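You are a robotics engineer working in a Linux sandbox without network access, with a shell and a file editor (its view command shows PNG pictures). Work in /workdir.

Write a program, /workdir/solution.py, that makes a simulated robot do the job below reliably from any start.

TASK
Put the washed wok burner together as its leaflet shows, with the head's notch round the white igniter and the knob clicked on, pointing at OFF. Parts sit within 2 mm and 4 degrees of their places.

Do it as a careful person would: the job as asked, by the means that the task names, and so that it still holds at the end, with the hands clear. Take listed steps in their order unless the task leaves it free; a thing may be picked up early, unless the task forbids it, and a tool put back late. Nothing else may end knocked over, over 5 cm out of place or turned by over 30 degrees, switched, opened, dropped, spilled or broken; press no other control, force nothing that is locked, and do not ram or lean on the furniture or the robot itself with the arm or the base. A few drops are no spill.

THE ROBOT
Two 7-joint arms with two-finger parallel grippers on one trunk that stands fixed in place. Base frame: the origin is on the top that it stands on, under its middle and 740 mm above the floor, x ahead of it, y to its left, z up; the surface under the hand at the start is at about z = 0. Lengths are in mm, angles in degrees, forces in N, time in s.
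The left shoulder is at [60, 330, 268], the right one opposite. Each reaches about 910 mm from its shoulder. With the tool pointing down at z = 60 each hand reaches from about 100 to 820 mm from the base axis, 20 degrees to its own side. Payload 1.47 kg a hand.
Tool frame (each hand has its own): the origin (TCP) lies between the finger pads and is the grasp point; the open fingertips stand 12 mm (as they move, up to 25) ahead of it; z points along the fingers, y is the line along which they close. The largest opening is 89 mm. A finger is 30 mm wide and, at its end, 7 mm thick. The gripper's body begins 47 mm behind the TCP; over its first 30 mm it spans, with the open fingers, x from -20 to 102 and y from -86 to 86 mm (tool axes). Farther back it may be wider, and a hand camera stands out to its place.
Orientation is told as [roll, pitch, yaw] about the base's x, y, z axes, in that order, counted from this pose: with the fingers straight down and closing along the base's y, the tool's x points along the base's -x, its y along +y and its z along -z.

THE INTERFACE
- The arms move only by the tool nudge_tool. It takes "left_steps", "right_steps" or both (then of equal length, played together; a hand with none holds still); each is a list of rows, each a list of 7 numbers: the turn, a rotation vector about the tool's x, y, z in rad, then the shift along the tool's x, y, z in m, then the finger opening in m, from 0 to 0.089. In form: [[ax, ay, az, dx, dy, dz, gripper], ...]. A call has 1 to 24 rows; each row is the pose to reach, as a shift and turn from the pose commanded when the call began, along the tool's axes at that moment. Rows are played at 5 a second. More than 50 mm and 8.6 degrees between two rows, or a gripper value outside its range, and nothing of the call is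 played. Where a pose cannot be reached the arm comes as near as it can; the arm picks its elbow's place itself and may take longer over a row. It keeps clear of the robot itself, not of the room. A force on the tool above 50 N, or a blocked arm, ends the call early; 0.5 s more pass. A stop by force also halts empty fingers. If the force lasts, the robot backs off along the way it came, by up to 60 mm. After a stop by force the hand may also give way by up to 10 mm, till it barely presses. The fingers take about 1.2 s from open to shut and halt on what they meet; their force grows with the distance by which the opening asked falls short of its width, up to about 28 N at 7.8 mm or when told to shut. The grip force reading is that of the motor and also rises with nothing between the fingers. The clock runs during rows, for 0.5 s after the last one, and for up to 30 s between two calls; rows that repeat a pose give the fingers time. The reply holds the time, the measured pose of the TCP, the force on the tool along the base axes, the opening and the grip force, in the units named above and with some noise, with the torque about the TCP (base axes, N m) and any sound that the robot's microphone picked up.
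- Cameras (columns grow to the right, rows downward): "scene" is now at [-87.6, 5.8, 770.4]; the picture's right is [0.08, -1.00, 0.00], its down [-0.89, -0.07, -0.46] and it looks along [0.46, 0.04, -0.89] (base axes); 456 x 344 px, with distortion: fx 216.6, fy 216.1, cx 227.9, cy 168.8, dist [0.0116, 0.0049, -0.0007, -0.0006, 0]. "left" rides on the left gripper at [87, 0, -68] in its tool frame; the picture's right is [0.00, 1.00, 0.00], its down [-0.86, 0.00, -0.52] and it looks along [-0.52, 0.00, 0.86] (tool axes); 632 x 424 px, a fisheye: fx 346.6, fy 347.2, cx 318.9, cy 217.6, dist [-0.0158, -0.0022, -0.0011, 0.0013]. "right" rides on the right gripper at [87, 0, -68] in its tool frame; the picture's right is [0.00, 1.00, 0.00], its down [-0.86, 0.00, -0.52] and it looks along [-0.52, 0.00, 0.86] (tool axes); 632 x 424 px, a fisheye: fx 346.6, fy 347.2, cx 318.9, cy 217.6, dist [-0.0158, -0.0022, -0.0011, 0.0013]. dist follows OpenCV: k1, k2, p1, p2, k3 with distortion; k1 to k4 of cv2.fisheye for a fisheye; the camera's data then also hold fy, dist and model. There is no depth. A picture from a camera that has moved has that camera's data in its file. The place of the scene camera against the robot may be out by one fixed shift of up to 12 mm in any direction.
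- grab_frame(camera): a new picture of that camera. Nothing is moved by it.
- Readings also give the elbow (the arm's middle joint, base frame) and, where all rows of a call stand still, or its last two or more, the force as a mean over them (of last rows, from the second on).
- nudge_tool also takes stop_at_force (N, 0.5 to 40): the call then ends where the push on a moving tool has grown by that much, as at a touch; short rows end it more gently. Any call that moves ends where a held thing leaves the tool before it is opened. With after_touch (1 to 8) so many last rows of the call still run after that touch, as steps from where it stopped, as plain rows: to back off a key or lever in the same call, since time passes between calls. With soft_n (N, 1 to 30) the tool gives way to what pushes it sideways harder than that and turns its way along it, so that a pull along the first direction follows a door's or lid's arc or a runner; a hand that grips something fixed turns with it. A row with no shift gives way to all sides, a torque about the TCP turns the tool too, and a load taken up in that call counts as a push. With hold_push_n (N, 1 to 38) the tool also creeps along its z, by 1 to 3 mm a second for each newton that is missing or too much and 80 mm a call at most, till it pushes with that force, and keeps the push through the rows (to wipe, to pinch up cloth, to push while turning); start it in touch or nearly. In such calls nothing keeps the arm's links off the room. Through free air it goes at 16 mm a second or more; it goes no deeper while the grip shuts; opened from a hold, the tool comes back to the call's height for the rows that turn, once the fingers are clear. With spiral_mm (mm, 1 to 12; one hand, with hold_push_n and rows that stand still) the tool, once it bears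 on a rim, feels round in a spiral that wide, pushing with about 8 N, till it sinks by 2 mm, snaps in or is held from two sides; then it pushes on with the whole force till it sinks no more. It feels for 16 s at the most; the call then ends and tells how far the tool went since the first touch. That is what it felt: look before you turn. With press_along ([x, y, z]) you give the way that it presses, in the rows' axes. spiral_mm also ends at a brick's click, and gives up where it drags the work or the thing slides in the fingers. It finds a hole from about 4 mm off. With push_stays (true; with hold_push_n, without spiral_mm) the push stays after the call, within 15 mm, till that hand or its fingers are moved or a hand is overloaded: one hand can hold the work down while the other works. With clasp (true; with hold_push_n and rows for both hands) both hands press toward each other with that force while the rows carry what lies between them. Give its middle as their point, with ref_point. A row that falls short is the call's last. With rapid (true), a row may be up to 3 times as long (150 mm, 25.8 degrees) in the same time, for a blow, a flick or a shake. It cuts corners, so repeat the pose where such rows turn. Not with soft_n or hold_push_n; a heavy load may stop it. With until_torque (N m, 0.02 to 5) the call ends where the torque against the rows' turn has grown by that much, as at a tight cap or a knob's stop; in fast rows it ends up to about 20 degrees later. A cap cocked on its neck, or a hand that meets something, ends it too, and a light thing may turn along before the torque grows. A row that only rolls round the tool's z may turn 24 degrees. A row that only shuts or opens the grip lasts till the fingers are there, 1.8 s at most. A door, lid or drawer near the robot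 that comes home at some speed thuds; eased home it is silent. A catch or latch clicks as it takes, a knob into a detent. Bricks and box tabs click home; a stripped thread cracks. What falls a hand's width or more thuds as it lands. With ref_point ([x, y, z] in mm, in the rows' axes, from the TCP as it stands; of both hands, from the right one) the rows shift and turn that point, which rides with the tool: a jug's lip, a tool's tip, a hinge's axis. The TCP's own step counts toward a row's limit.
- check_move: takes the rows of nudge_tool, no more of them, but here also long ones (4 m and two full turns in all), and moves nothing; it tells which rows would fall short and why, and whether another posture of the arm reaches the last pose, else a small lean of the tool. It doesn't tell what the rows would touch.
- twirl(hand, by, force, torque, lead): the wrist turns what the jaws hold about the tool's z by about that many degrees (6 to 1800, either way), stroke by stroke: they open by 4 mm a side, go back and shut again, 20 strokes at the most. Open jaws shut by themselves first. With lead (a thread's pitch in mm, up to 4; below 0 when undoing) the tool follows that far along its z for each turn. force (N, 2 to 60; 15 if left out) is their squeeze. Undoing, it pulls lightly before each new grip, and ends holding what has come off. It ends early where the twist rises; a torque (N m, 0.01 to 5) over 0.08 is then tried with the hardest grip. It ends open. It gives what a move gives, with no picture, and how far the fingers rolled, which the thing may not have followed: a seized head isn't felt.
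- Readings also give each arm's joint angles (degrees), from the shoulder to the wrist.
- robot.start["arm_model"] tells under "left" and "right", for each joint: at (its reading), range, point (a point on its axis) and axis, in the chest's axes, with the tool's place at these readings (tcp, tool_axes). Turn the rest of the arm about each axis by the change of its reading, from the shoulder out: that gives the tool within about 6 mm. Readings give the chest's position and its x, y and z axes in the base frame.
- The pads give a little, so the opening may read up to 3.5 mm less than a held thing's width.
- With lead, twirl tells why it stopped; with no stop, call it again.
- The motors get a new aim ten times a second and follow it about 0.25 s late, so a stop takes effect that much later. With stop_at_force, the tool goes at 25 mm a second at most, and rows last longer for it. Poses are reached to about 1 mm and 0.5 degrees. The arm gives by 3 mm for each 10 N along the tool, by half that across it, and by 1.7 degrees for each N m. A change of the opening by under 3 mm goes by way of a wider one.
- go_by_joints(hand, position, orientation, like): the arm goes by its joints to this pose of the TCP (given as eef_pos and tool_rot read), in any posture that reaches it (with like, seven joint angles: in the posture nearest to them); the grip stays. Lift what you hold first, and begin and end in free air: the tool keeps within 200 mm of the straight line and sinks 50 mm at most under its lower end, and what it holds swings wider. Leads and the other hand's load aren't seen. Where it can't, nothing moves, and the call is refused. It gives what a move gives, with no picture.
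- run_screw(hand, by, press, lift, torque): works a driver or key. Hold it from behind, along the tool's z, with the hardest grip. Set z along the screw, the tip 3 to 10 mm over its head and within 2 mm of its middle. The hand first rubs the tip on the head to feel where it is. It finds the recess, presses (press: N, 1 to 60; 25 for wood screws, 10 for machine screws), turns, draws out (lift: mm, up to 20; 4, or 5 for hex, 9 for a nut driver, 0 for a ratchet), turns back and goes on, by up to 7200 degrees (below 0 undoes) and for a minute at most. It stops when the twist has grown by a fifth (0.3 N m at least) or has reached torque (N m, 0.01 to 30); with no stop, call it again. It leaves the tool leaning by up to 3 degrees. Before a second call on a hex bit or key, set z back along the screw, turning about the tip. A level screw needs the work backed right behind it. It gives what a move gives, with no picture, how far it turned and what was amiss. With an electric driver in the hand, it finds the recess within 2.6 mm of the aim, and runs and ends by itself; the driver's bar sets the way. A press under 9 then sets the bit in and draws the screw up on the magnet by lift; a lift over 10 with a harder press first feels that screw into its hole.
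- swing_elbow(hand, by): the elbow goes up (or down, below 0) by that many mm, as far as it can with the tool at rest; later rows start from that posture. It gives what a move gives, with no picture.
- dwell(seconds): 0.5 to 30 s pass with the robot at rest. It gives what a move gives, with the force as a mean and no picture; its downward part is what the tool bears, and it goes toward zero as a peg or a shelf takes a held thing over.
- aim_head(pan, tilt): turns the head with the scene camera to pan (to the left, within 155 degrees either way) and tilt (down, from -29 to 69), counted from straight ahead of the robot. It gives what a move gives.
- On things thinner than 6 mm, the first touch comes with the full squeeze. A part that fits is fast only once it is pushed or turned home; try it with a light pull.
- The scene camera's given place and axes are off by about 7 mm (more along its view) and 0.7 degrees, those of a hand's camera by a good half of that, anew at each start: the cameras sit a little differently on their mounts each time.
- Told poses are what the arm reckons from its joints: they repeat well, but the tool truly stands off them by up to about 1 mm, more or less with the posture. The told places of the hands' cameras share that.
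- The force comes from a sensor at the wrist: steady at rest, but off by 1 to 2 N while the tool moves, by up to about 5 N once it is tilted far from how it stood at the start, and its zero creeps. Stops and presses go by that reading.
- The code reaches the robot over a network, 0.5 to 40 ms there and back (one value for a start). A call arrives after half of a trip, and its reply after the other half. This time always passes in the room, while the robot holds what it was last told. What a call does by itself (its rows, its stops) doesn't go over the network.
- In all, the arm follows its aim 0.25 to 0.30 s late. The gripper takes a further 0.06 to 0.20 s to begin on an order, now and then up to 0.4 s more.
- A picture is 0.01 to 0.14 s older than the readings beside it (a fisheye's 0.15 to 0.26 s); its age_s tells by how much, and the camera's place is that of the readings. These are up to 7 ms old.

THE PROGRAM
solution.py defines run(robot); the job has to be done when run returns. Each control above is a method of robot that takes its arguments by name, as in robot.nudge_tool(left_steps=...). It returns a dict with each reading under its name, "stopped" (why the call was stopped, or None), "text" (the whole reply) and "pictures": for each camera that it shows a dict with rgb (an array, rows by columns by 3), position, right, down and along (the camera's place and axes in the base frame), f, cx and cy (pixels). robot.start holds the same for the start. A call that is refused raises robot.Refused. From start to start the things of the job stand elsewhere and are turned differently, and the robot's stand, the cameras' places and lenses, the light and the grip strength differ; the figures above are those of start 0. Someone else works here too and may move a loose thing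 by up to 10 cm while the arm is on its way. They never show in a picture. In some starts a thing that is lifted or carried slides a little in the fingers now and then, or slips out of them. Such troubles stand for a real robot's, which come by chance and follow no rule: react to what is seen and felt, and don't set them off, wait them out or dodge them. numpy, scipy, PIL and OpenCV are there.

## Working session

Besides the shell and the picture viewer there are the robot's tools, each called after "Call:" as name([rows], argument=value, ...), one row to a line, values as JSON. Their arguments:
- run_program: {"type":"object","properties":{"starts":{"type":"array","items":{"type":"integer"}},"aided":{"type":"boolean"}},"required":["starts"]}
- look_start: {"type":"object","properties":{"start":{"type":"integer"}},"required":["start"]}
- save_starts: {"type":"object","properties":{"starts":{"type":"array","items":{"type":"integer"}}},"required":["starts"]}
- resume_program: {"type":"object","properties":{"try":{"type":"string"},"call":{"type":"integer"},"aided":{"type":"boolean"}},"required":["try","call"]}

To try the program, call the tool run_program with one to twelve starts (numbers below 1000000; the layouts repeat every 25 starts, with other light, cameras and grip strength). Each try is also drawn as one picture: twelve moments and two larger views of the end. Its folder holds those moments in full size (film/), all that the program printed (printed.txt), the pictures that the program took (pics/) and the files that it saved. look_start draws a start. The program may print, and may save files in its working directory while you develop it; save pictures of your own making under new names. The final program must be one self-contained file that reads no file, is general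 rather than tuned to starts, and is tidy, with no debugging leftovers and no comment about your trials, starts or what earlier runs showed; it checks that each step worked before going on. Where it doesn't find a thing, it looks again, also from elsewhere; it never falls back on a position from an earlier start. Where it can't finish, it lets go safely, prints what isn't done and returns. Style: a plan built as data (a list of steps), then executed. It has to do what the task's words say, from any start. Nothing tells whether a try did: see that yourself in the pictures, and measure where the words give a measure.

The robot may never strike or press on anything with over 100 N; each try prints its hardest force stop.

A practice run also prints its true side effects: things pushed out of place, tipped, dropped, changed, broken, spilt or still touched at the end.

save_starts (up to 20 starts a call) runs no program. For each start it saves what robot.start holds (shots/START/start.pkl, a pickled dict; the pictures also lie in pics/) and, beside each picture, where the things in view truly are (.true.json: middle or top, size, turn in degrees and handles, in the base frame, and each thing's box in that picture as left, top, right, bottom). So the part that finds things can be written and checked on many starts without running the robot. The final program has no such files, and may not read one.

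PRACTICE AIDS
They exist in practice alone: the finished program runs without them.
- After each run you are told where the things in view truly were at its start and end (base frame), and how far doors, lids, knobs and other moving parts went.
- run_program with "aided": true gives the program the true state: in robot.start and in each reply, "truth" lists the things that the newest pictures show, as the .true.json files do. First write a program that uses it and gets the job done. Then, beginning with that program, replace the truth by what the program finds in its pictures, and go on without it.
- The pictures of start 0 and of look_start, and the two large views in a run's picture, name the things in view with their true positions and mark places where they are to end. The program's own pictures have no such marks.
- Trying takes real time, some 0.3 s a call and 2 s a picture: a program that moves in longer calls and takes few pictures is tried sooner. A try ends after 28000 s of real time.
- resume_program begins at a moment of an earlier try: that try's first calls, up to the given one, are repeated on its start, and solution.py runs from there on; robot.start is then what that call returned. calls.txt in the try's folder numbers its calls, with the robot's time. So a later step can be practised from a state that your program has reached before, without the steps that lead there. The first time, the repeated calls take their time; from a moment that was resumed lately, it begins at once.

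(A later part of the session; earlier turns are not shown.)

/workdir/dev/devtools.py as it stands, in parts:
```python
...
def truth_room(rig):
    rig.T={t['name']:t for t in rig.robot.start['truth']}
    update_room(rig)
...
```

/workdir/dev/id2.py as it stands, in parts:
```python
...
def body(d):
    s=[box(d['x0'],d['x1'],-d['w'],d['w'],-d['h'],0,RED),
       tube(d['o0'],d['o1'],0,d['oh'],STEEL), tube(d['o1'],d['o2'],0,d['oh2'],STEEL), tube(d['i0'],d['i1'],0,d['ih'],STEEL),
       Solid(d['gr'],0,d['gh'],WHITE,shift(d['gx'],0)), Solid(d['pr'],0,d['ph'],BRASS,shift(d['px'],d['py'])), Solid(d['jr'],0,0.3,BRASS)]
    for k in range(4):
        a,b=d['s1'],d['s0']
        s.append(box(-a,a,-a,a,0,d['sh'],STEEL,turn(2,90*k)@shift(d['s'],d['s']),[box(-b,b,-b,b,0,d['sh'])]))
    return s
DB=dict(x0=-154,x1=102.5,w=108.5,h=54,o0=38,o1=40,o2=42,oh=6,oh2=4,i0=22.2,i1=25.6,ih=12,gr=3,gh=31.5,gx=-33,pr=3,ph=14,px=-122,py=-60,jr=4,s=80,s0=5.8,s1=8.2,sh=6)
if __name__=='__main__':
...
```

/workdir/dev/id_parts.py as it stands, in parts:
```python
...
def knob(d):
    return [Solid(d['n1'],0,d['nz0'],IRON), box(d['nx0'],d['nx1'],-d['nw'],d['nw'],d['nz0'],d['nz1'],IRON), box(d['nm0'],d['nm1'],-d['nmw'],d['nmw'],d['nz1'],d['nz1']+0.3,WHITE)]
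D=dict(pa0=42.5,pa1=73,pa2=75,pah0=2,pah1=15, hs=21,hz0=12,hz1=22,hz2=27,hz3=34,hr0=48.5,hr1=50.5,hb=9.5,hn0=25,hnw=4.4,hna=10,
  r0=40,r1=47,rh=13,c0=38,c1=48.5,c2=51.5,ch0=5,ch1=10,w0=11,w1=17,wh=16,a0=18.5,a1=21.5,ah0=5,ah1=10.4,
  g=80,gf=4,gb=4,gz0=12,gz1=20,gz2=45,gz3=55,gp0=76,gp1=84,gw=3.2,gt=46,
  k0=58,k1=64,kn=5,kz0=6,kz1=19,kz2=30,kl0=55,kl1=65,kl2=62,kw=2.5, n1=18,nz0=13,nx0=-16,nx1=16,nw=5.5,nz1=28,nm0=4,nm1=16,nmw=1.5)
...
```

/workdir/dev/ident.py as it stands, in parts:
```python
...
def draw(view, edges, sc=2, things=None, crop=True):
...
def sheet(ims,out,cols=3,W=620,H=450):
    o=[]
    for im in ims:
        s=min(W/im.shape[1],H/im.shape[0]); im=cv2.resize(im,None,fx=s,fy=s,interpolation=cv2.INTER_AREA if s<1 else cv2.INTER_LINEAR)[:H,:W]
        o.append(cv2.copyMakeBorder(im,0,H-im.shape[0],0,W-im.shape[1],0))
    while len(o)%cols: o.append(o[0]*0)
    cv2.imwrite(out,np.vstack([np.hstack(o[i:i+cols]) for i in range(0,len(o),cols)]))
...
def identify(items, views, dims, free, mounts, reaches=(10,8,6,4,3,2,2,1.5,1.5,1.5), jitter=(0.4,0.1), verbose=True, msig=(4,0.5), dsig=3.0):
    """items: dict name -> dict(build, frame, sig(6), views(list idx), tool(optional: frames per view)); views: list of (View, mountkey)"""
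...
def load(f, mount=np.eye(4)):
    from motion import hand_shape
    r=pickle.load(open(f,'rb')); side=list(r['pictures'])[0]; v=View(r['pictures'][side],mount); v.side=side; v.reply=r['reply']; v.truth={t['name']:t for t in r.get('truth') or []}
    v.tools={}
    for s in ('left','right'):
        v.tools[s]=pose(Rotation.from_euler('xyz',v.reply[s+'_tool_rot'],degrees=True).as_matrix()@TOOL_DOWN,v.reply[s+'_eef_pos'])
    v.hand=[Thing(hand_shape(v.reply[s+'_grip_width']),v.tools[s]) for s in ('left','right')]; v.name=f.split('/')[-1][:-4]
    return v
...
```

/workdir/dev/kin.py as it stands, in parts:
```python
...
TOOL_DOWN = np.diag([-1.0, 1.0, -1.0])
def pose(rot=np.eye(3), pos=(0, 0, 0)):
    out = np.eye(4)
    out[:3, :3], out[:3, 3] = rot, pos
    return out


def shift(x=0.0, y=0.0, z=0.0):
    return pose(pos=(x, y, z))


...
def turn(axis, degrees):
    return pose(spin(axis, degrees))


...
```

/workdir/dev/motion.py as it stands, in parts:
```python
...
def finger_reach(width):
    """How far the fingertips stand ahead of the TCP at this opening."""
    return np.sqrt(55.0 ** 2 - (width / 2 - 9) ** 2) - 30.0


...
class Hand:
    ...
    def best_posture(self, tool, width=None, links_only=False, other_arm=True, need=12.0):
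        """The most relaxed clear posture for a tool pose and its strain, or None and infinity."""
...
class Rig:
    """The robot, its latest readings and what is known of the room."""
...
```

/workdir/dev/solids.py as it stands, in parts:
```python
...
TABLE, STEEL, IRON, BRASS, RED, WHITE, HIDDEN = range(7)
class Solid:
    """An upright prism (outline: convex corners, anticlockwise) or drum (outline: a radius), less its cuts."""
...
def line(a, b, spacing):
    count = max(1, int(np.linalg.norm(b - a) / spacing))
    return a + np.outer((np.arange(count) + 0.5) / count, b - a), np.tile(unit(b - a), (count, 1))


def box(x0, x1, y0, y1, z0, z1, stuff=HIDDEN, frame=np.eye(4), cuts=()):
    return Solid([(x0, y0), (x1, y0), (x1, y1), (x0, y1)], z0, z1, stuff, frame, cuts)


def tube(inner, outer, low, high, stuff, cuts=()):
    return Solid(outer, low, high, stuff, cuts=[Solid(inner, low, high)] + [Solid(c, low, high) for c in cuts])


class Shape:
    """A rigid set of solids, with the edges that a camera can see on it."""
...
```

View /workdir/pics/a.png

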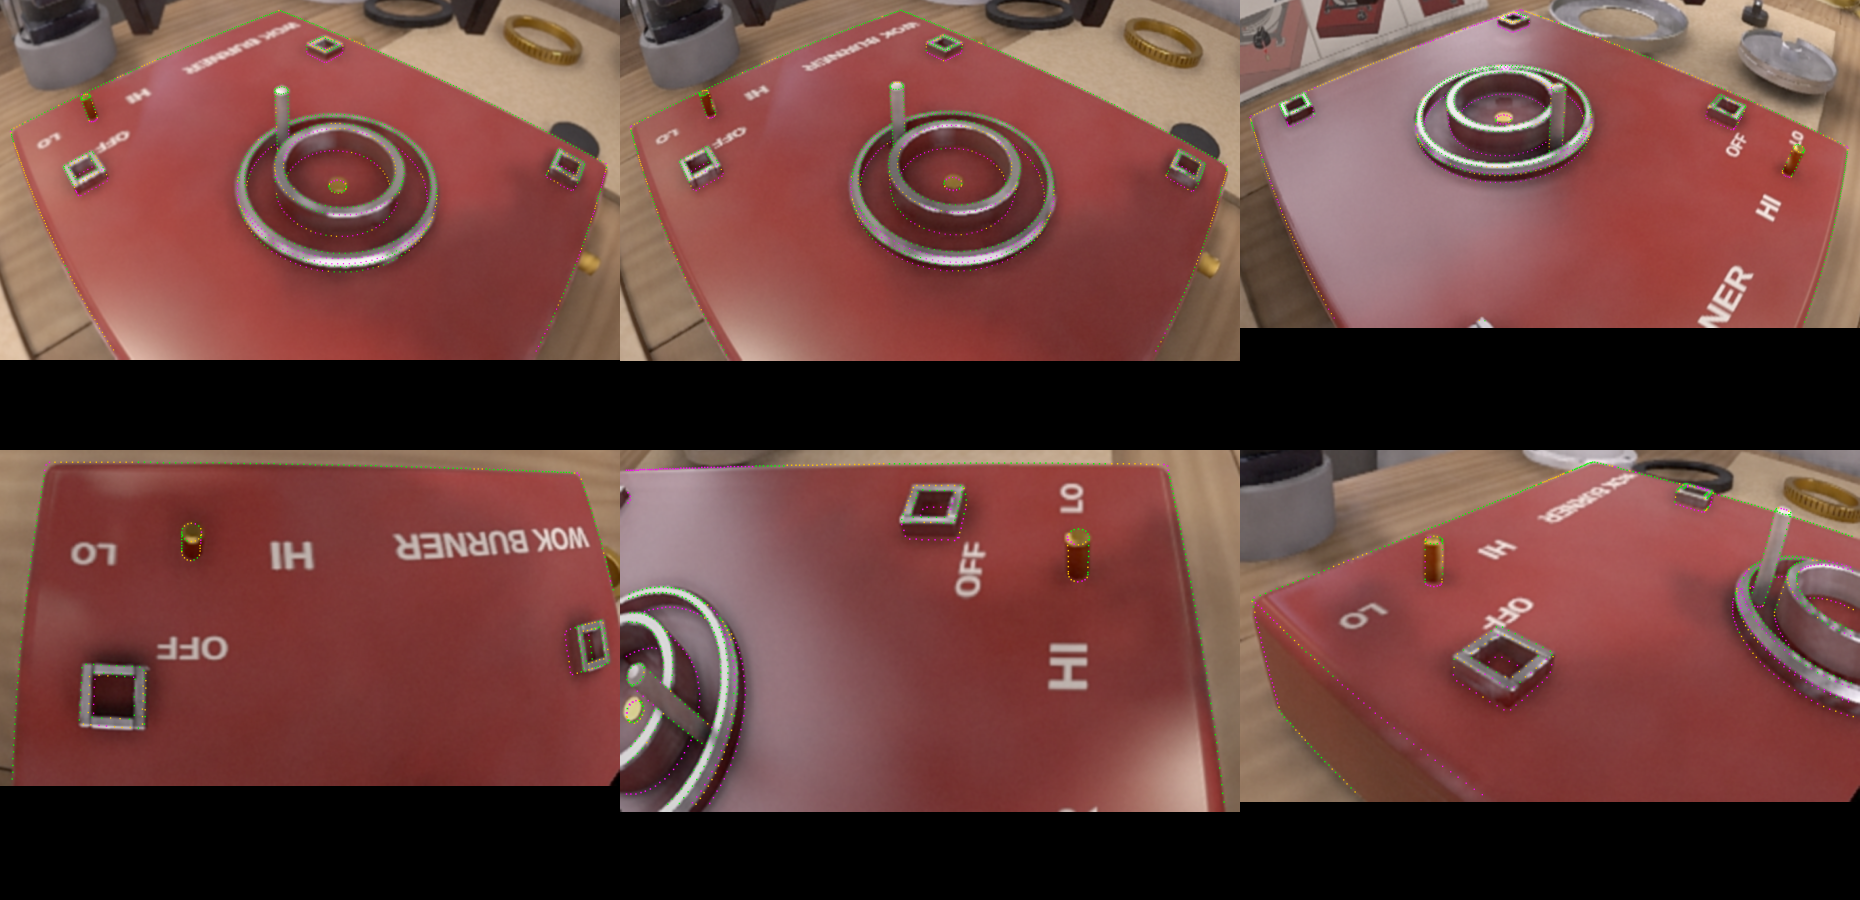

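```bash
cd /workdir; python3 - <<'E'
s=open('dev/id2.py').read()
s=s.replace("s=[box(d['x0'],d['x1'],-d['w'],d['w'],-d['h'],0,RED),","s=[box(d['x0'],d['x1'],-d['w'],d['w'],-d['h'],d['top'],RED),").replace("DB=dict(x0","DB=dict(top=-1.3,x0")
s=s.replace("    sheet(","    pickle.dump((DB,items['body']['frame']),open(R+'body.pk','wb'))\n    sheet(")
open('dev/id2.py','w').write(s)
E
python3 dev/id2.py
cat > dev/id3.py <<'E'
from ident import *
from id_parts import *
import glob
R='runs/005_start17/'; M=pickle.load(open(R+'mounts.pk','rb'))
D.update(k0=60,k1=65,kz0=7,kz1=17,kz2=30,kl0=58,kl1=65,kl2=62.5,kw=3)
P=lambda x,y,z,a: shift(x,y,z)@turn(2,a)
sg=[3,3,0.3,.2,.2,5]; ims=[]
for n,b,f,pre,sp,sig in (('head',head,P(265,-288,9,11-90),'h',2,sg),('knob',knob,P(288,-361,9,100),'n',1.2,sg),('ring',ring,P(329,368,9,0),'r',2,sg),('cap',cap,P(400,203,9,0),'a',1.5,sg),('grate',grate,P(526,457,4.5,-101),'g',2,[3,3,3,3,3,3])):
    V=[load(x,M['right' if '_r_' in x else 'left']) for x in sorted(glob.glob(R+n+'*pkl')+(glob.glob(R+'knob*pkl') if n=='head' else []))]
    items={n:dict(build=b,frame=f,sig=sig,views=range(len(V)),spacing=sp)}
    E=identify(items,[(v,v.side) for v in V],D,[k for k in D if k[0]==pre],dict(M),reaches=(12,10,8,6,5,4,4,4,4,3,3,2,2,1.5,1.5,1.5),msig=(0.05,0.01))
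    ims+=[draw(v,E,3) for v in (V[1:3] if n!='grate' else V[:4])]
sheet(ims,'pics/a.png',3,620,420)
E
python3 dev/id3.py | grep -v mount
```

```text
left [ 2.24320488 -0.47554828  0.13464886] [-0.25511677  0.62250993  3.95022092]
right [ 0.47484129 -3.16954984 -0.32686583] [0.23743403 1.20684144 1.85942819]
top=-2.41(0.07), x0=-153.30(0.29), x1=102.47(0.20), w=108.38(0.20), h=50.16(0.39), o0=37.75(0.07), o1=40.20(0.08), o2=41.39(0.08), oh=5.69(0.05), oh2=2.54(0.09), i0=21.99(0.05), i1=25.66(0.05), ih=11.45(0.06), gr=2.80(0.05), gh=30.51(0.10), gx=-32.91(0.09), pr=2.88(0.05), ph=12.71(0.11), px=-122.71(0.23), py=-59.84(0.13), jr=3.77(0.04), s=79.85(0.14), s0=5.70(0.03), s1=8.25(0.03), sh=5.37(0.06) bias -0.09
mount left [ 3.84 -0.54 -6.29 -0.27 -0.53  0.35]
mount right [ 0.48 -4.14 -1.17 -0.13  0.03  0.02]
body [317.4   31.02  55.32] yaw -0.5 tilt 0.1 good 0.75 n 20400
jitter [0.22 0.24 0.22 0.05 0.04 0.03]
hs=21.00(3.00), hz0=14.16(0.42), hz1=21.41(0.42), hz2=26.91(0.40), hz3=32.13(0.46), hr0=48.68(0.12), hr1=50.84(0.12), hb=9.73(0.18), hn0=24.60(0.46), hnw=4.04(0.13), hna=10.53(0.41) bias 0.05
head [ 265.78 -286.68    9.  ] yaw -79.6 tilt 0.1 good 0.45 n 2903
jitter [0.18 0.1  0.11 0.02 0.02 0.02]
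n1=17.82(0.11), nz0=13.47(0.27), nx0=-16.60(0.26), nx1=15.06(0.24), nw=5.38(0.10), nz1=27.65(0.18), nm0=1.97(0.23), nm1=15.15(0.24), nmw=1.65(0.07) bias 0.02
knob [ 288.64 -359.73    9.09] yaw 100.0 tilt 0.1 good 0.49 n 1096
jitter [0.16 0.07 0.08 0.02 0.02 0.  ]
r0=38.52(0.09), r1=46.94(0.10), rh=11.64(0.16) bias 0.26
ring [329.42 369.11   9.07] yaw 0.0 tilt 0.1 good 0.79 n 1169
jitter [0.06 0.07 0.1  0.03 0.01 0.01]
a0=18.50(3.00), a1=21.41(0.07), ah0=5.00(3.00), ah1=8.88(0.22) bias -0.10
cap [400.34 204.12   9.06] yaw 0.0 tilt 0.0 good 0.96 n 400
jitter [0.06 0.03 0.03 0.01 0.01 0.  ]Traceback (most recent call last):
  File "/workdir/dev/id3.py", line 11, in <module>
    E=identify(items,[(v,v.side) for v in V],D,[k for k in D if k[0]==pre],dict(M),reaches=(12,10,8,6,5,4,4,4,4,3,3,2,2,1.5,1.5,1.5),msig=(0.05,0.01))
  File "/workdir/dev/ident.py", line 58, in identify
    D=sg*(P[sh.real]-sh.points)/1e-4
          ~^^^^^^^^^
IndexError: boolean index did not match indexed array along axis 0; size of axis is 2416 but size of corresponding boolean axis is 2432
```

View /workdir/pics/a.png

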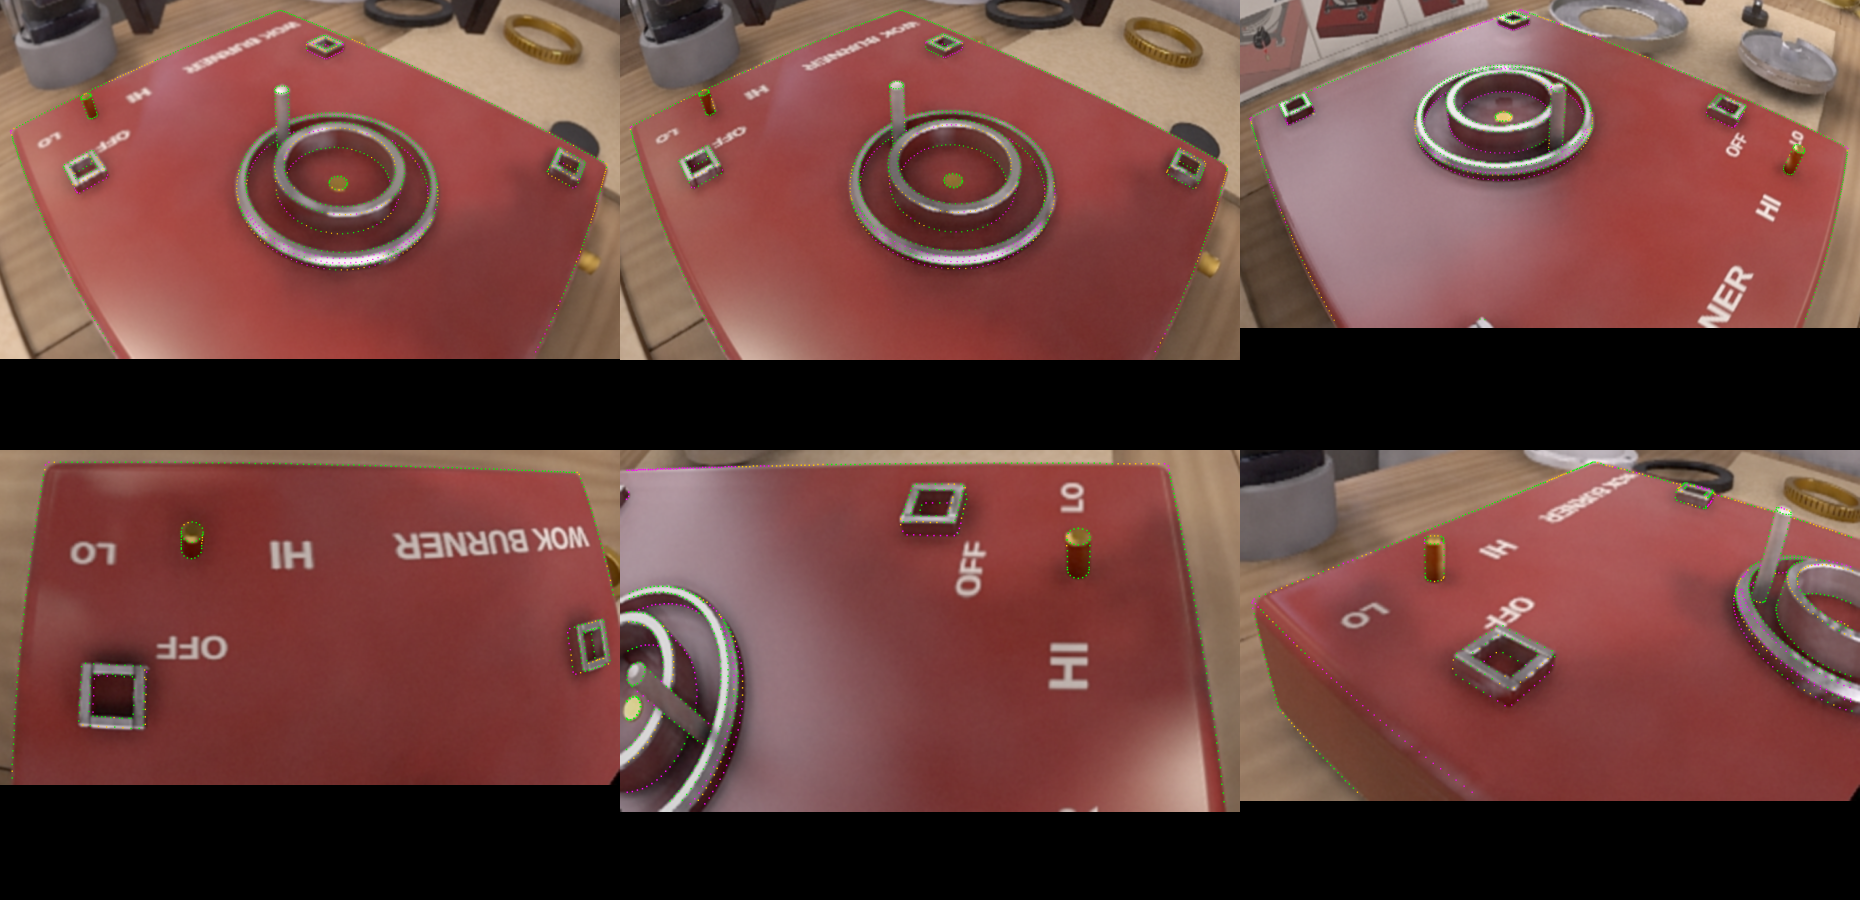

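```bash
cd /workdir; sed -i 's|count = max(1, int(np.linalg.norm(b - a) / spacing))|count = max(1, int(np.linalg.norm(b - a) / spacing + 0.3))|' dev/solids.py; python3 dev/id3.py | grep -v mount | tail -3
```

```text
g=79.93(0.15), gf=3.72(0.08), gb=3.63(0.04), gz0=17.27(0.28), gz1=23.45(0.30), gz2=42.49(0.31), gz3=51.97(0.31), gp0=76.45(0.22), gp1=83.52(0.18), gw=3.70(0.05), gt=44.26(0.13) bias 0.16
grate [525.69 457.73   6.56] yaw -100.8 tilt 2.2 good 0.84 n 4797
jitter [0.02 0.07 0.1  0.02 0.02 0.02]
```

View /workdir/pics/a.png

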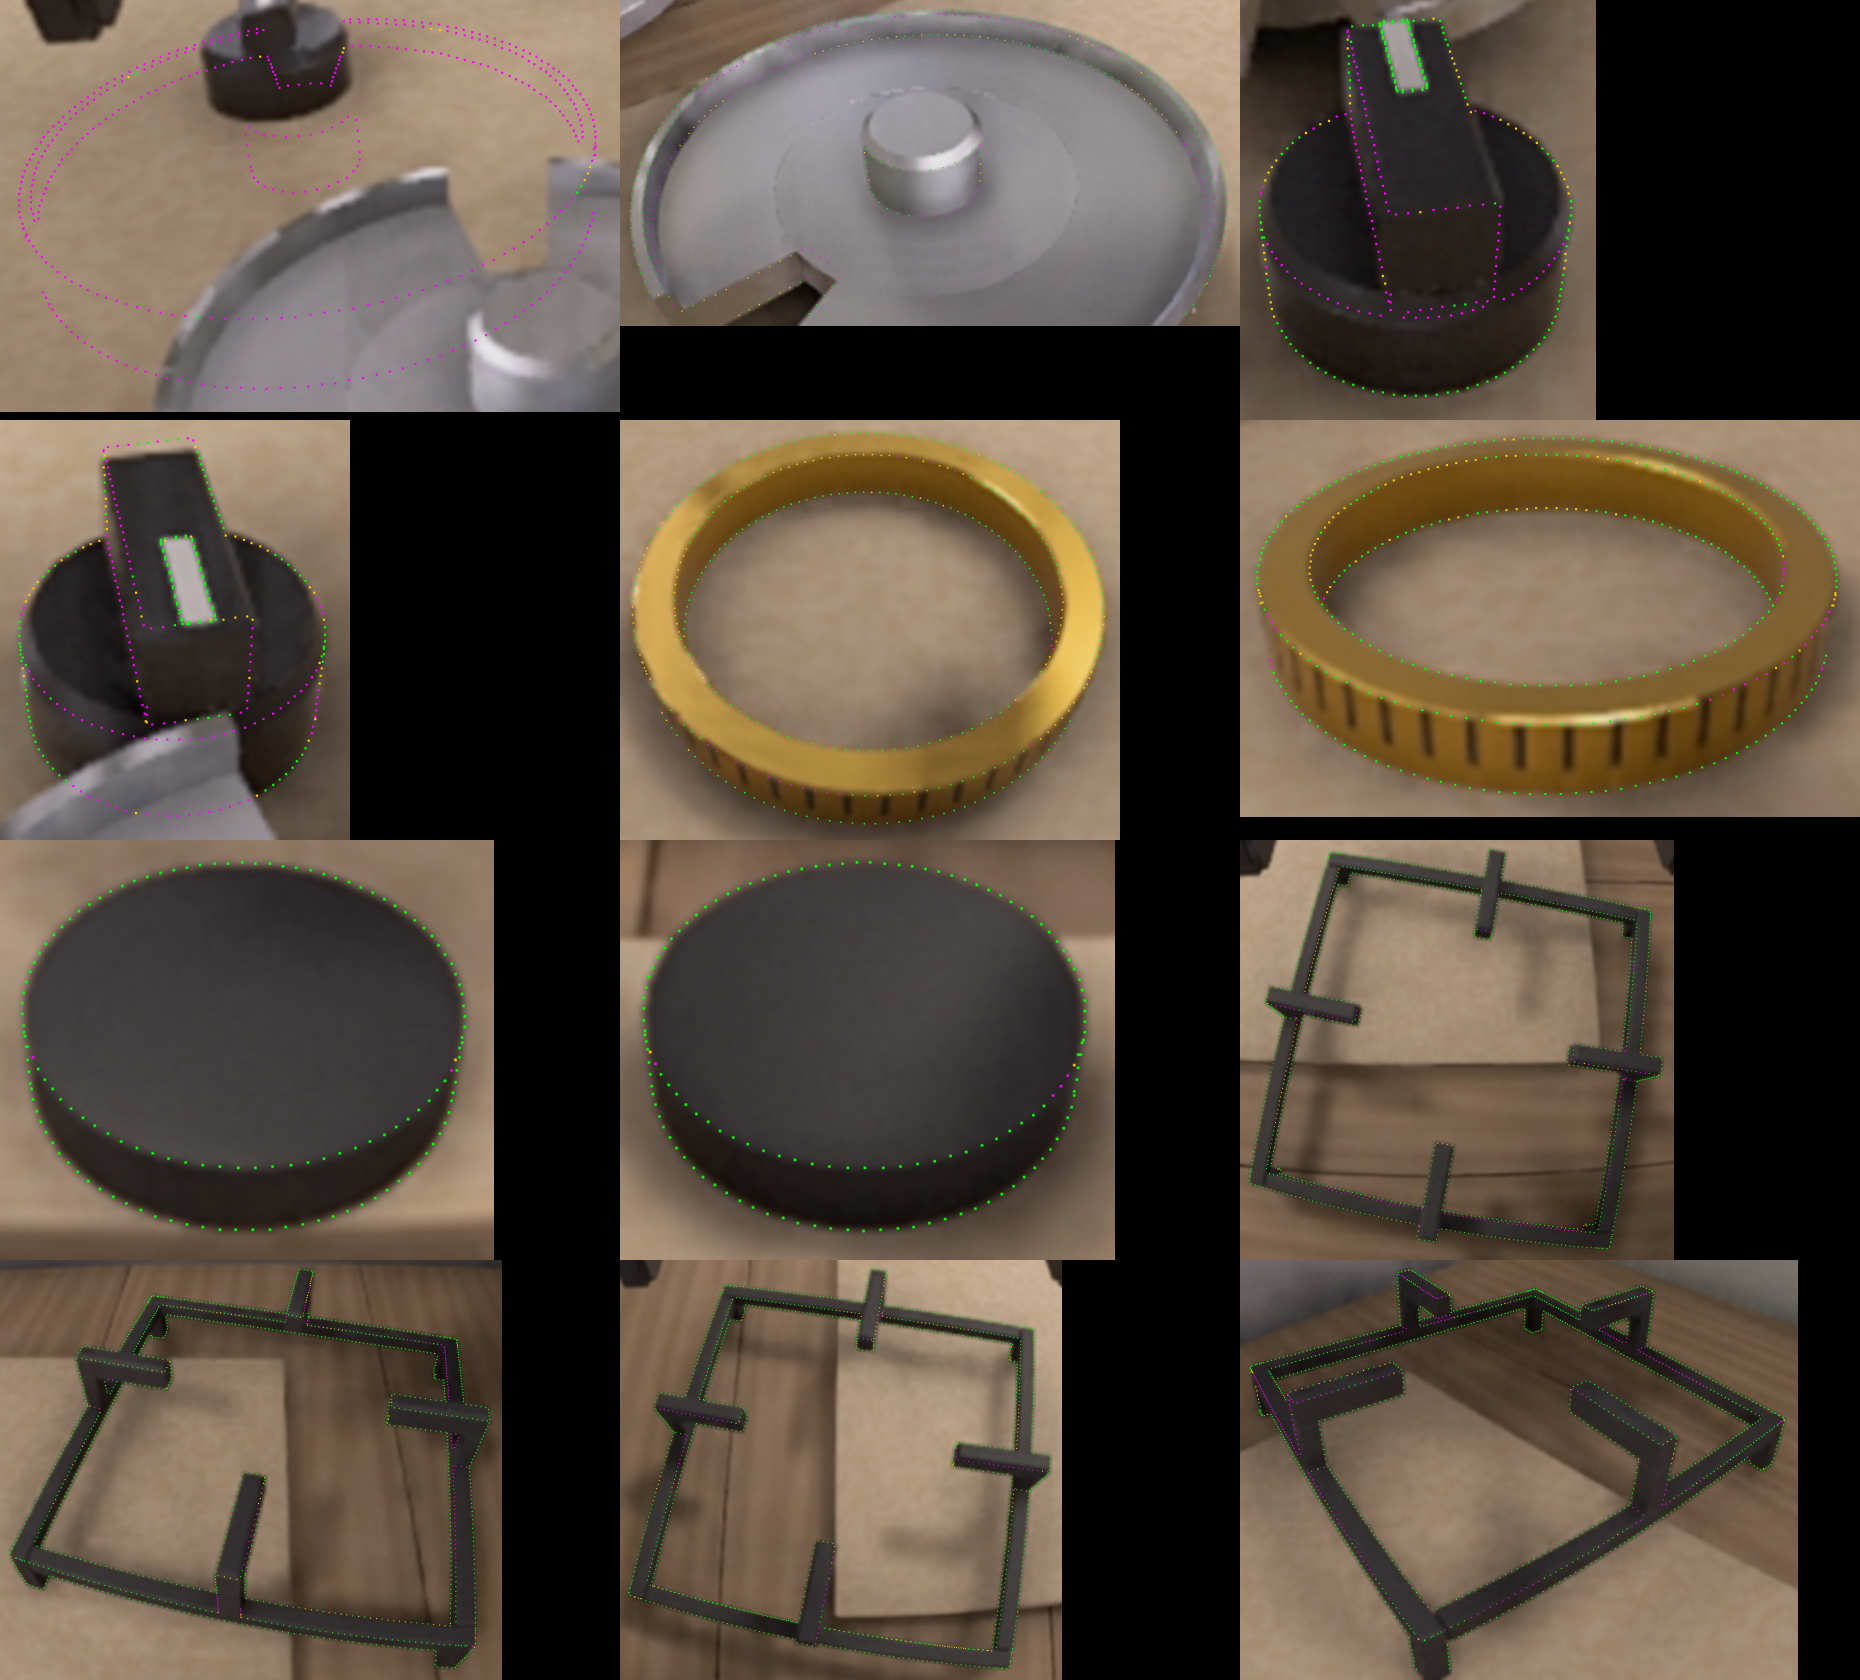

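```bash
cd /workdir; cat > dev/parts.py <<'E'
from motion import *
# ---------------------------------------------------------------- the burner and its parts

QUARTERS = [turn(2, angle) for angle in (0, 90, 180, 270)]
PLATE_HEIGHT, BOARD_HEIGHT = 55.0, 9.0
SPINDLE = shift(-123, -60)
NOTCH = [(25, -4.2), (52, -9.2), (52, 9.2), (25, 4.2)]

# The body's frame lies on its top plate in the burner's middle, with x toward the back, as OFF is seen from the knob.
BODY = Shape(
    [box(-153.5, 102.5, -108.5, 108.5, -50, -2.2, RED), tube(37.8, 40.2, 0, 6, STEEL), tube(40.2, 41.5, 0, 3, STEEL),
     tube(22, 25.7, 0, 11.8, STEEL), Solid(2.8, 0, 30.8, WHITE, shift(-33)), Solid(2.9, 0, 13, BRASS, SPINDLE),
     Solid(3.8, 0, 0.5, BRASS)]
    + [box(-8.3, 8.3, -8.3, 8.3, 0, 5.7, STEEL, q @ shift(80, 80), [box(-5.7, 5.7, -5.7, 5.7, 0, 5.7)]) for q in QUARTERS])


def grips_round(radius, height, angles, leans=(0,)):
    """Frames of the fingertips' middle, closing along the radius, at these angles round a part."""
    return [turn(2, angle) @ shift(0, radius, height) @ turn(2, flip) @ turn(1, lean) @ pose(TOOL_DOWN)
            @ shift(z=-15 * np.tan(np.radians(abs(lean))))
            for angle in angles for flip in ((0, 180) if radius else (0,)) for lean in leans]


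class Part:
    """One of the burner's parts, in a frame under its middle."""

    def __init__(self, name, stuff, solids, period, grips, width, slack, depth, tilt, spacing=2.0):
        self.name, self.stuff, self.shape = name, stuff, Shape(solids, spacing)
        self.period = period    # the turn after which it looks the same; 0 for a round part
        self.grips, self.width = grips, width
        self.slack = slack      # how much wider than its hold the fingers open
        self.depth = depth      # how far it sinks from first entering its seat
        self.tilt = tilt        # how it leans when it lies on a board's edge
        self.radius = np.linalg.norm(self.shape.points[:, :2], axis=1).max()
        self.height = self.shape.points[:, 2].max()


ALL_ROUND = range(0, 360, 15)
PAN = Part('drip pan', STEEL, [tube(43.2, 74.6, 0, 1.8, STEEL), tube(72.3, 74.6, 1.8, 14.3, STEEL)],
           0, grips_round(72.8, 4, ALL_ROUND), width=3.5, slack=14, depth=6, tilt=4)
HEAD = Part('burner head', STEEL,
            [Solid(21, 0, 14, STEEL), Solid(50.6, 14, 21.7, STEEL, cuts=[Solid(NOTCH, 14, 21.7)]),
             tube(48.4, 50.6, 21.7, 27.2, STEEL, [NOTCH]), Solid(9.7, 21.7, 33, STEEL)],
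            360, grips_round(0, 23.5, ALL_ROUND), width=20, slack=16, depth=18, tilt=17)
RING = Part('brass flame ring', BRASS, [tube(38.6, 46.9, 0, 12.3, BRASS)],
            0, grips_round(41.5, 6.8, ALL_ROUND), width=11, slack=12, depth=6, tilt=8)
COVER = Part('black ring cover', IRON, [tube(38, 51.4, 5, 9.6, IRON), tube(48.5, 51.4, 0, 5, IRON)],
             0, grips_round(43.2, 4, ALL_ROUND), width=16.5, slack=12, depth=5, tilt=7)
CROWN = Part('brass flame crown', BRASS, [tube(11, 16.9, 0, 15.5, BRASS)],
             0, grips_round(0, 5, ALL_ROUND), width=34, slack=14, depth=12, tilt=22, spacing=1.2)
CAP = Part('black burner cap', IRON, [Solid(21.4, 5, 9.5, IRON), tube(18.5, 21.4, 0, 5, IRON)],
           0, grips_round(0, 2, ALL_ROUND), width=43, slack=14, depth=5, tilt=15, spacing=1.2)
GRATE = Part('square grate', IRON,
             [s for q in QUARTERS for s in (
                 box(76.3, 83.7, 76.3, 83.7, 0, 19.3, IRON, q), box(76.3, 83.7, -83.7, 83.7, 19.3, 25.7, IRON, q),
                 box(76.3, 83.7, -3.7, 3.7, 25.7, 44.8, IRON, q), box(44.2, 83.7, -3.7, 3.7, 44.8, 54.3, IRON, q))],
             90, [q @ shift(58) @ grip for q in QUARTERS for grip in grips_round(0, 38, (0, 180))],
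             width=8, slack=16, depth=6, tilt=3, spacing=3.0)
WOK_RING = Part('wok ring', IRON,
                [tube(60, 64.9, 0, 7, IRON, [[(-66, -5), (66, -5), (66, 5), (-66, 5)], [(-5, -66), (5, -66), (5, 66), (-5, 66)]]),
                 tube(60, 64.9, 7, 17.2, IRON)]
                + [Solid([(58, 17.2), (64.9, 17.2), (64.9, 29.5), (62.5, 29.5)], -2.9, 2.9, IRON, q @ turn(0, 90)) for q in QUARTERS],
                90, grips_round(61.5, 2.5, [a + b for a in (0, 90, 180, 270) for b in (28, 45, 62)]),
                width=7, slack=14, depth=7, tilt=7)
KNOB = Part('gas knob', IRON,
            [Solid(17.8, 0, 13, IRON), box(-15.5, 15.2, -5.4, 5.4, 13, 27.5, IRON), box(2, 15.2, -1.65, 1.65, 27.5, 27.9, WHITE)],
            360, grips_round(0, 15, (0, 180)), width=11, slack=16, depth=12, tilt=18, spacing=1.2)
E
cat > dev/reach.py <<'E'
from devtools import *
from parts import *
import json,sys
NAMES={'drip pan':PAN,'burner head':HEAD,'large brass flame ring':RING,'black ring cover':COVER,'small brass flame crown':CROWN,'small black burner cap':CAP,'square iron grate':GRATE,'iron wok ring':WOK_RING,'gas knob':KNOB}
class Fake:
    def __init__(s,i):
        s.start=pickle.load(open(f'shots/{i}/start.pkl','rb')); T={}
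        for c in ('scene','left','right'):
            for t in json.load(open(f'shots/{i}/pics/000_{c}.true.json'))['things']: T[t['name']]=t
        s.start['truth']=list(T.values())
if __name__=='__main__':
  for i in range(20):
    rig=Rig(Fake(i)); truth_room(rig); out=[]
    rig.room.left_wall=610+round((rig.T['wok burner body']['centre'][1]-40)/50)*50+40
    for n,p in NAMES.items():
        t=rig.T[n]; f=shift(*t['centre'][:2],t['centre'][2]-t['size'][2]/2)@turn(2,t['yaw']+{HEAD:-90,KNOB:90}.get(p,0))
        saved=dict(rig.room.loose); rig.room.loose={k:v for k,v in saved.items() if k!=n and 'board' not in k}
        best=[]
        for h in rig.hands.values():
            res=[]
            for g in p.grips:
                tool=f@g@shift(z=-finger_reach(p.width)); w=p.width+p.slack
                q,s=h.best_posture(tool,w,True,False)
                if q is None: continue
                q2,s2=h.best_posture(shift(z=60)@tool,w,False,False)
                if q2 is None: continue
                res.append((s+s2,q))
            if res:
                s,q=min(res,key=lambda r:r[0]); best.append((s,h.side[0],len(res),q))
        rig.room.loose=saved
        if not best: out.append(n+' NONE'+str(t['centre']))
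        else:
            s,side,k,q=min(best,key=lambda r:r[0])
            if s>2.5 or side!=('r' if p in (PAN,HEAD,WOK_RING,KNOB) else 'l'): out.append('%s %s %s s=%.1f n=%d q=%s'%(p.name,t['centre'][:2],side,s,k,np.round(q).astype(int)))
    print(i,'wall',rig.room.left_wall,'\n    '.join(['']+out))
E
time python3 dev/reach.py
```

```text
0 wall 650 
    drip pan [442.0, -187.0] l s=0.0 n=48 q=[60 49  0 76  0 55 15]
    burner head [107.0, -115.0] r s=4.8 n=24 q=[  78  -30   -1  179   -1   31 -131]
    black ring cover [182.0, 285.0] r s=0.1 n=32 q=[ 71  45   6  84  -5  51 -11]
    brass flame crown [237.0, 430.0] l s=8.9 n=24 q=[   3  -40  -52  179  -51   41 -133]
    black burner cap [470.0, 195.0] r s=0.3 n=24 q=[ 51  52   2  72  -2  56 -23]
    gas knob [123.0, -220.0] l s=0.3 n=1 q=[ 70  31  14 108 -11  42 155]
1 wall 700 
    burner head [259.0, -132.0] l s=0.0 n=24 q=[ 66  21   1 121   0  39  99]
    black ring cover [175.0, 367.0] r s=0.6 n=14 q=[  68   58   17   63  -16   61 -143]
    black burner cap [299.0, 312.0] r s=0.0 n=24 q=[69 57  1 63 -1 60 17]
    gas knob [263.0, -219.0] l s=0.1 n=2 q=[ 71  35  -1 100   1  46   7]
2 wall 600 
    drip pan [345.0, -239.0] l s=0.0 n=48 q=[57 41  0 91  0 48 15]
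    burner head [146.0, -197.0] l s=0.1 n=24 q=[ 74  26   7 113  -5  41 103]
    brass flame ring [240.0, 332.0] r s=0.0 n=38 q=[  71   51    1   72   -1   57 -151]
    black ring cover [152.0, 198.0] r s=0.0 n=48 q=[ 75  27   1 116  -1  38  13]
    brass flame crown [347.0, 160.0] r s=0.2 n=24 q=[ 57  33   3 105  -2  43 -35]
    black burner cap [452.0, 186.0] r s=0.0 n=24 q=[ 52  48   0  79   0  53 153]
    gas knob NONE[203.0, -419.0, 23.0]
3 wall 650 
    drip pan [376.0, -213.0] l s=0.0 n=48 q=[ 55  54   0  67   0  59 -45]
    burner head [190.0, -186.0] l s=0.0 n=24 q=[ 76  25   0 114   0  41 147]
    black ring cover [216.0, 305.0] r s=0.0 n=45 q=[72 46  1 82 -1 52 17]
    brass flame crown [247.0, 200.0] r s=0.1 n=24 q=[ 73  32  -3 106   2  42 -31]
    black burner cap [339.0, 220.0] r s=0.0 n=24 q=[ 62  42   2  90  -2  48 133]
    gas knob [255.0, -362.0] r s=9.5 n=2 q=[ 27 -52 -58 179 -57  52 -75]
4 wall 800 
    drip pan [408.0, -60.0] l s=0.0 n=48 q=[  55   31    0  108    0   41 -149]
    burner head [262.0, -128.0] l s=0.0 n=24 q=[ 67  20   0 121   0  38 -45]
    brass flame crown [257.0, 369.0] l s=9.4 n=24 q=[ 23 -43 -55 179 -54  43 -41]
    gas knob [204.0, -256.0] l s=0.1 n=2 q=[70 38  7 94 -6 48 83]
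5 wall 700 
    drip pan [442.0, -137.0] l s=0.0 n=48 q=[ 50  54   0  68   0  58 -85]
    burner head [196.0, -122.0] l s=0.0 n=24 q=[ 74  17  -1 128   0  36  23]
    black ring cover [204.0, 299.0] r s=0.0 n=39 q=[71 48  3 78 -3 54 -7]
    brass flame crown [250.0, 423.0] l s=6.9 n=24 q=[-48 -31  35 179  34  32 -73]
    black burner cap [348.0, 274.0] r s=0.0 n=24 q=[ 64  53   1  71  -1  57 149]
    gas knob [247.0, -247.0] l s=0.0 n=2 q=[ 69  38   4  93  -3  48 -21]
6 wall 650 
    drip pan [362.0, -201.0] l s=0.0 n=48 q=[ 62  29   0 112   0  39 -77]
    burner head [202.0, -149.0] l s=0.0 n=24 q=[  72   20    1  121   -1   38 -105]
    black ring cover [227.0, 375.0] r s=0.2 n=21 q=[  71   60    5   57   -5   63 -139]
    brass flame crown [148.0, 170.0] r s=0.0 n=24 q=[ 74  25   6 120  -4  35 101]
    black burner cap [386.0, 225.0] r s=0.0 n=24 q=[ 60  47  -1  81   1  52 -23]
    gas knob [219.0, -315.0] l s=0.1 n=2 q=[71 50  8 73 -7 58 39]
7 wall 550 
    drip pan [419.0, -317.0] l s=0.0 n=20 q=[ 65  60   1  56  -1  64 147]
    burner head [226.0, -304.0] l s=0.1 n=24 q=[71 47  6 76 -5 57 79]
    brass flame ring [204.0, 387.0] r s=0.5 n=14 q=[ 69  62  14  54 -14  65  53]
    black ring cover [178.0, 249.0] r s=0.0 n=36 q=[  73   33    2  105   -2   42 -147]
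    brass flame crown [165.0, 93.0] r s=1.6 n=24 q=[ 65  15  10 136  -5  29  -3]
    black burner cap [485.0, 185.0] r s=0.0 n=21 q=[  51   52   -1   71    1   56 -155]
8 wall 650 
    drip pan [442.0, -187.0] l s=0.0 n=48 q=[60 49  0 76  0 55 15]
    burner head [196.0, -182.0] l s=0.0 n=24 q=[ 75  25   0 114   0  40 -29]
    black ring cover [213.0, 239.0] r s=0.0 n=48 q=[ 71  38   0  96   0  46 -15]
    brass flame crown [334.0, 295.0] r s=0.0 n=24 q=[ 67  56  -1  65   1  60 -43]
    black burner cap [397.0, 228.0] r s=0.0 n=24 q=[ 59  49   0  78   0  54 -43]
9 wall 750 
    drip pan [415.0, -98.0] l s=0.0 n=48 q=[  57   36    0  100    0   45 -153]
    burner head [235.0, -120.0] l s=0.0 n=24 q=[ 68  18   1 125   0  37  15]
    black ring cover [171.0, 475.0] l s=4.7 n=32 q=[-53 -23   0 178   0  25  91]
    black burner cap [249.0, 331.0] r s=0.1 n=24 q=[70 58  7 62 -7 61 33]
    wok ring [395.0, -337.0] l s=0.0 n=6 q=[62 58 -1 61  1 61 67]
    gas knob [209.0, -307.0] l s=0.3 n=2 q=[  72   48    7   77   -6   56 -153]
10 wall 650 
    drip pan [412.0, -237.0] l s=0.0 n=36 q=[  57   38    0   97    0   46 -101]
    burner head [211.0, -172.0] l s=0.0 n=24 q=[ 74  24  -1 116   0  40 -69]
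    black ring cover [293.0, 394.0] r s=0.4 n=2 q=[ 67  70  13  40 -12  71  93]
    brass flame crown [244.0, 231.0] r s=0.0 n=24 q=[  72   37    0   98    0   45 -135]
    gas knob [221.0, -396.0] r s=14.6 n=2 q=[ 81 -86 -81 171 100 -88  45]
11 wall 700 
    drip pan [417.0, -143.0] l s=0.0 n=48 q=[57 46  0 81  0 53 47]
    burner head [220.0, -190.0] l s=0.0 n=24 q=[ 73  27   0 111   0  42  43]
    black ring cover [212.0, 359.0] r s=0.2 n=26 q=[69 60  9 58 -9 63 17]
    brass flame crown [194.0, 245.0] r s=0.5 n=24 q=[69 37  9 98 -8 45 -3]
    black burner cap [382.0, 266.0] r s=0.0 n=24 q=[ 61  55   1  67  -1  58 -15]
    gas knob [300.0, -311.0] l s=0.0 n=2 q=[71 55 -3 63  3 61 -1]
12 wall 700 
    drip pan [400.0, -187.0] l s=0.0 n=48 q=[ 57  30   1 110   0  40 -81]
    burner head [238.0, -143.0] l s=0.0 n=24 q=[ 70  21  -1 120   1  39 147]
    black ring cover [320.0, 323.0] r s=0.0 n=30 q=[65 56  0 64  0 60 25]
    brass flame crown [502.0, 200.0] r s=1.7 n=4 q=[  52   59   -3   61    3   61 -151]
    gas knob [221.0, -372.0] r s=16.7 n=1 q=[-118  -91   81  173  -99  -92    5]
13 wall 650 
    drip pan [429.0, -197.0] l s=0.0 n=48 q=[ 54  68   0  43   0  70 -81]
    burner head [199.0, -235.0] l s=0.1 n=24 q=[ 73  33   4 100  -3  46  35]
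    black ring cover [221.0, 371.0] r s=0.3 n=24 q=[ 68  64  11  51 -11  67  21]
    black burner cap [432.0, 223.0] r s=0.0 n=24 q=[ 55  52   2  72  -2  56 -35]
    gas knob [211.0, -341.0] l s=0.4 n=2 q=[ 71  57  11  61 -10  63 -41]
14 wall 550 
    drip pan [399.0, -303.0] l s=0.0 n=22 q=[ 62  47   0  80   0  53 -89]
    burner head [62.0, -142.0] l s=11.9 n=24 q=[ 24  44  70 124 -55  53  99]
    brass flame ring [157.0, 457.0] l s=13.5 n=2 q=[ -87  -46   64  179   62   47 -149]
    black ring cover [206.0, 225.0] r s=0.0 n=48 q=[ 75  27   0 114   0  38 -95]
    brass flame crown [206.0, 345.0] r s=0.8 n=22 q=[ 70  59  15  60 -14  62  29]
    gas knob [282.0, -411.0] r s=3.2 n=2 q=[-20 -25   0 175   0  29 -19]
15 wall 750 
    drip pan [442.0, -87.0] l s=0.0 n=48 q=[ 52  24   0 120   0  36 -53]
    burner head [289.0, -151.0] l s=0.0 n=24 q=[ 64  25   1 113  -1  41   7]
    black ring cover [156.0, 480.0] l s=5.2 n=32 q=[-57 -25   0 179   0  26  87]
    gas knob [155.0, -255.0] l s=1.8 n=2 q=[ 71  37  12  97 -10  46  71]
16 wall 750 
    burner head [210.0, -182.0] l s=0.0 n=24 q=[ 73  25   1 113  -1  41 119]
    black ring cover [171.0, 478.0] l s=4.4 n=34 q=[-53 -23   2 177   2  25 -97]
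    brass flame crown [205.0, 371.0] r s=2.8 n=23 q=[ 69  70  25  41 -25  72  77]
    wok ring [357.0, -332.0] l s=0.0 n=10 q=[61 66  0 46  0 68 11]
    gas knob [222.0, -276.0] l s=0.1 n=2 q=[ 67  43  10  86  -9  52 103]
17 wall 650 
    drip pan [405.0, -211.0] l s=0.0 n=48 q=[51 48  0 79  0 53 -9]
    burner head [223.0, -230.0] l s=0.0 n=24 q=[ 73  33   0 100   0  47  99]
    brass flame ring [329.0, 368.0] r s=0.0 n=10 q=[  68   64    0   49    0   67 -107]
    black ring cover [181.0, 318.0] r s=0.1 n=30 q=[71 47  6 81 -6 53 21]
    brass flame crown [203.0, 180.0] r s=1.3 n=24 q=[ 75  28  -1 115   0  38 -19]
    black burner cap [400.0, 203.0] r s=0.0 n=24 q=[ 58  45  -1  85   1  50 -31]
    gas knob [288.0, -361.0] r s=3.8 n=2 q=[ -7 -27  -1 177  -1  30  73]
18 wall 750 
    drip pan [437.0, -76.0] l s=0.0 n=48 q=[ 48  43   0  87   0  50 -97]
    burner head [192.0, -105.0] l s=0.0 n=24 q=[ 73  14   0 132   0  34 107]
    black ring cover [224.0, 382.0] r s=0.3 n=19 q=[ 69  59  12  60 -12  62  73]
    wok ring [507.0, -251.0] l s=0.0 n=7 q=[ 53  53   1  69  -1  58 -77]
    gas knob [304.0, -297.0] l s=0.0 n=2 q=[71 52 -4 69  3 59 35]
19 wall 750 
    drip pan [410.0, -131.0] l s=0.0 n=48 q=[  51   24    0  120    0   36 -105]
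    black ring cover [260.0, 342.0] r s=0.0 n=30 q=[71 59 -2 58  2 63  5]
    brass flame crown [245.0, 484.0] l s=3.1 n=24 q=[ -40  -20    0  175    0   25 -157]
    gas knob [240.0, -196.0] l s=0.0 n=2 q=[ 73  30  -2 108   2  43 -41]
real	0m23.566s
user	0m20.863s
sys	0m0.297s
```

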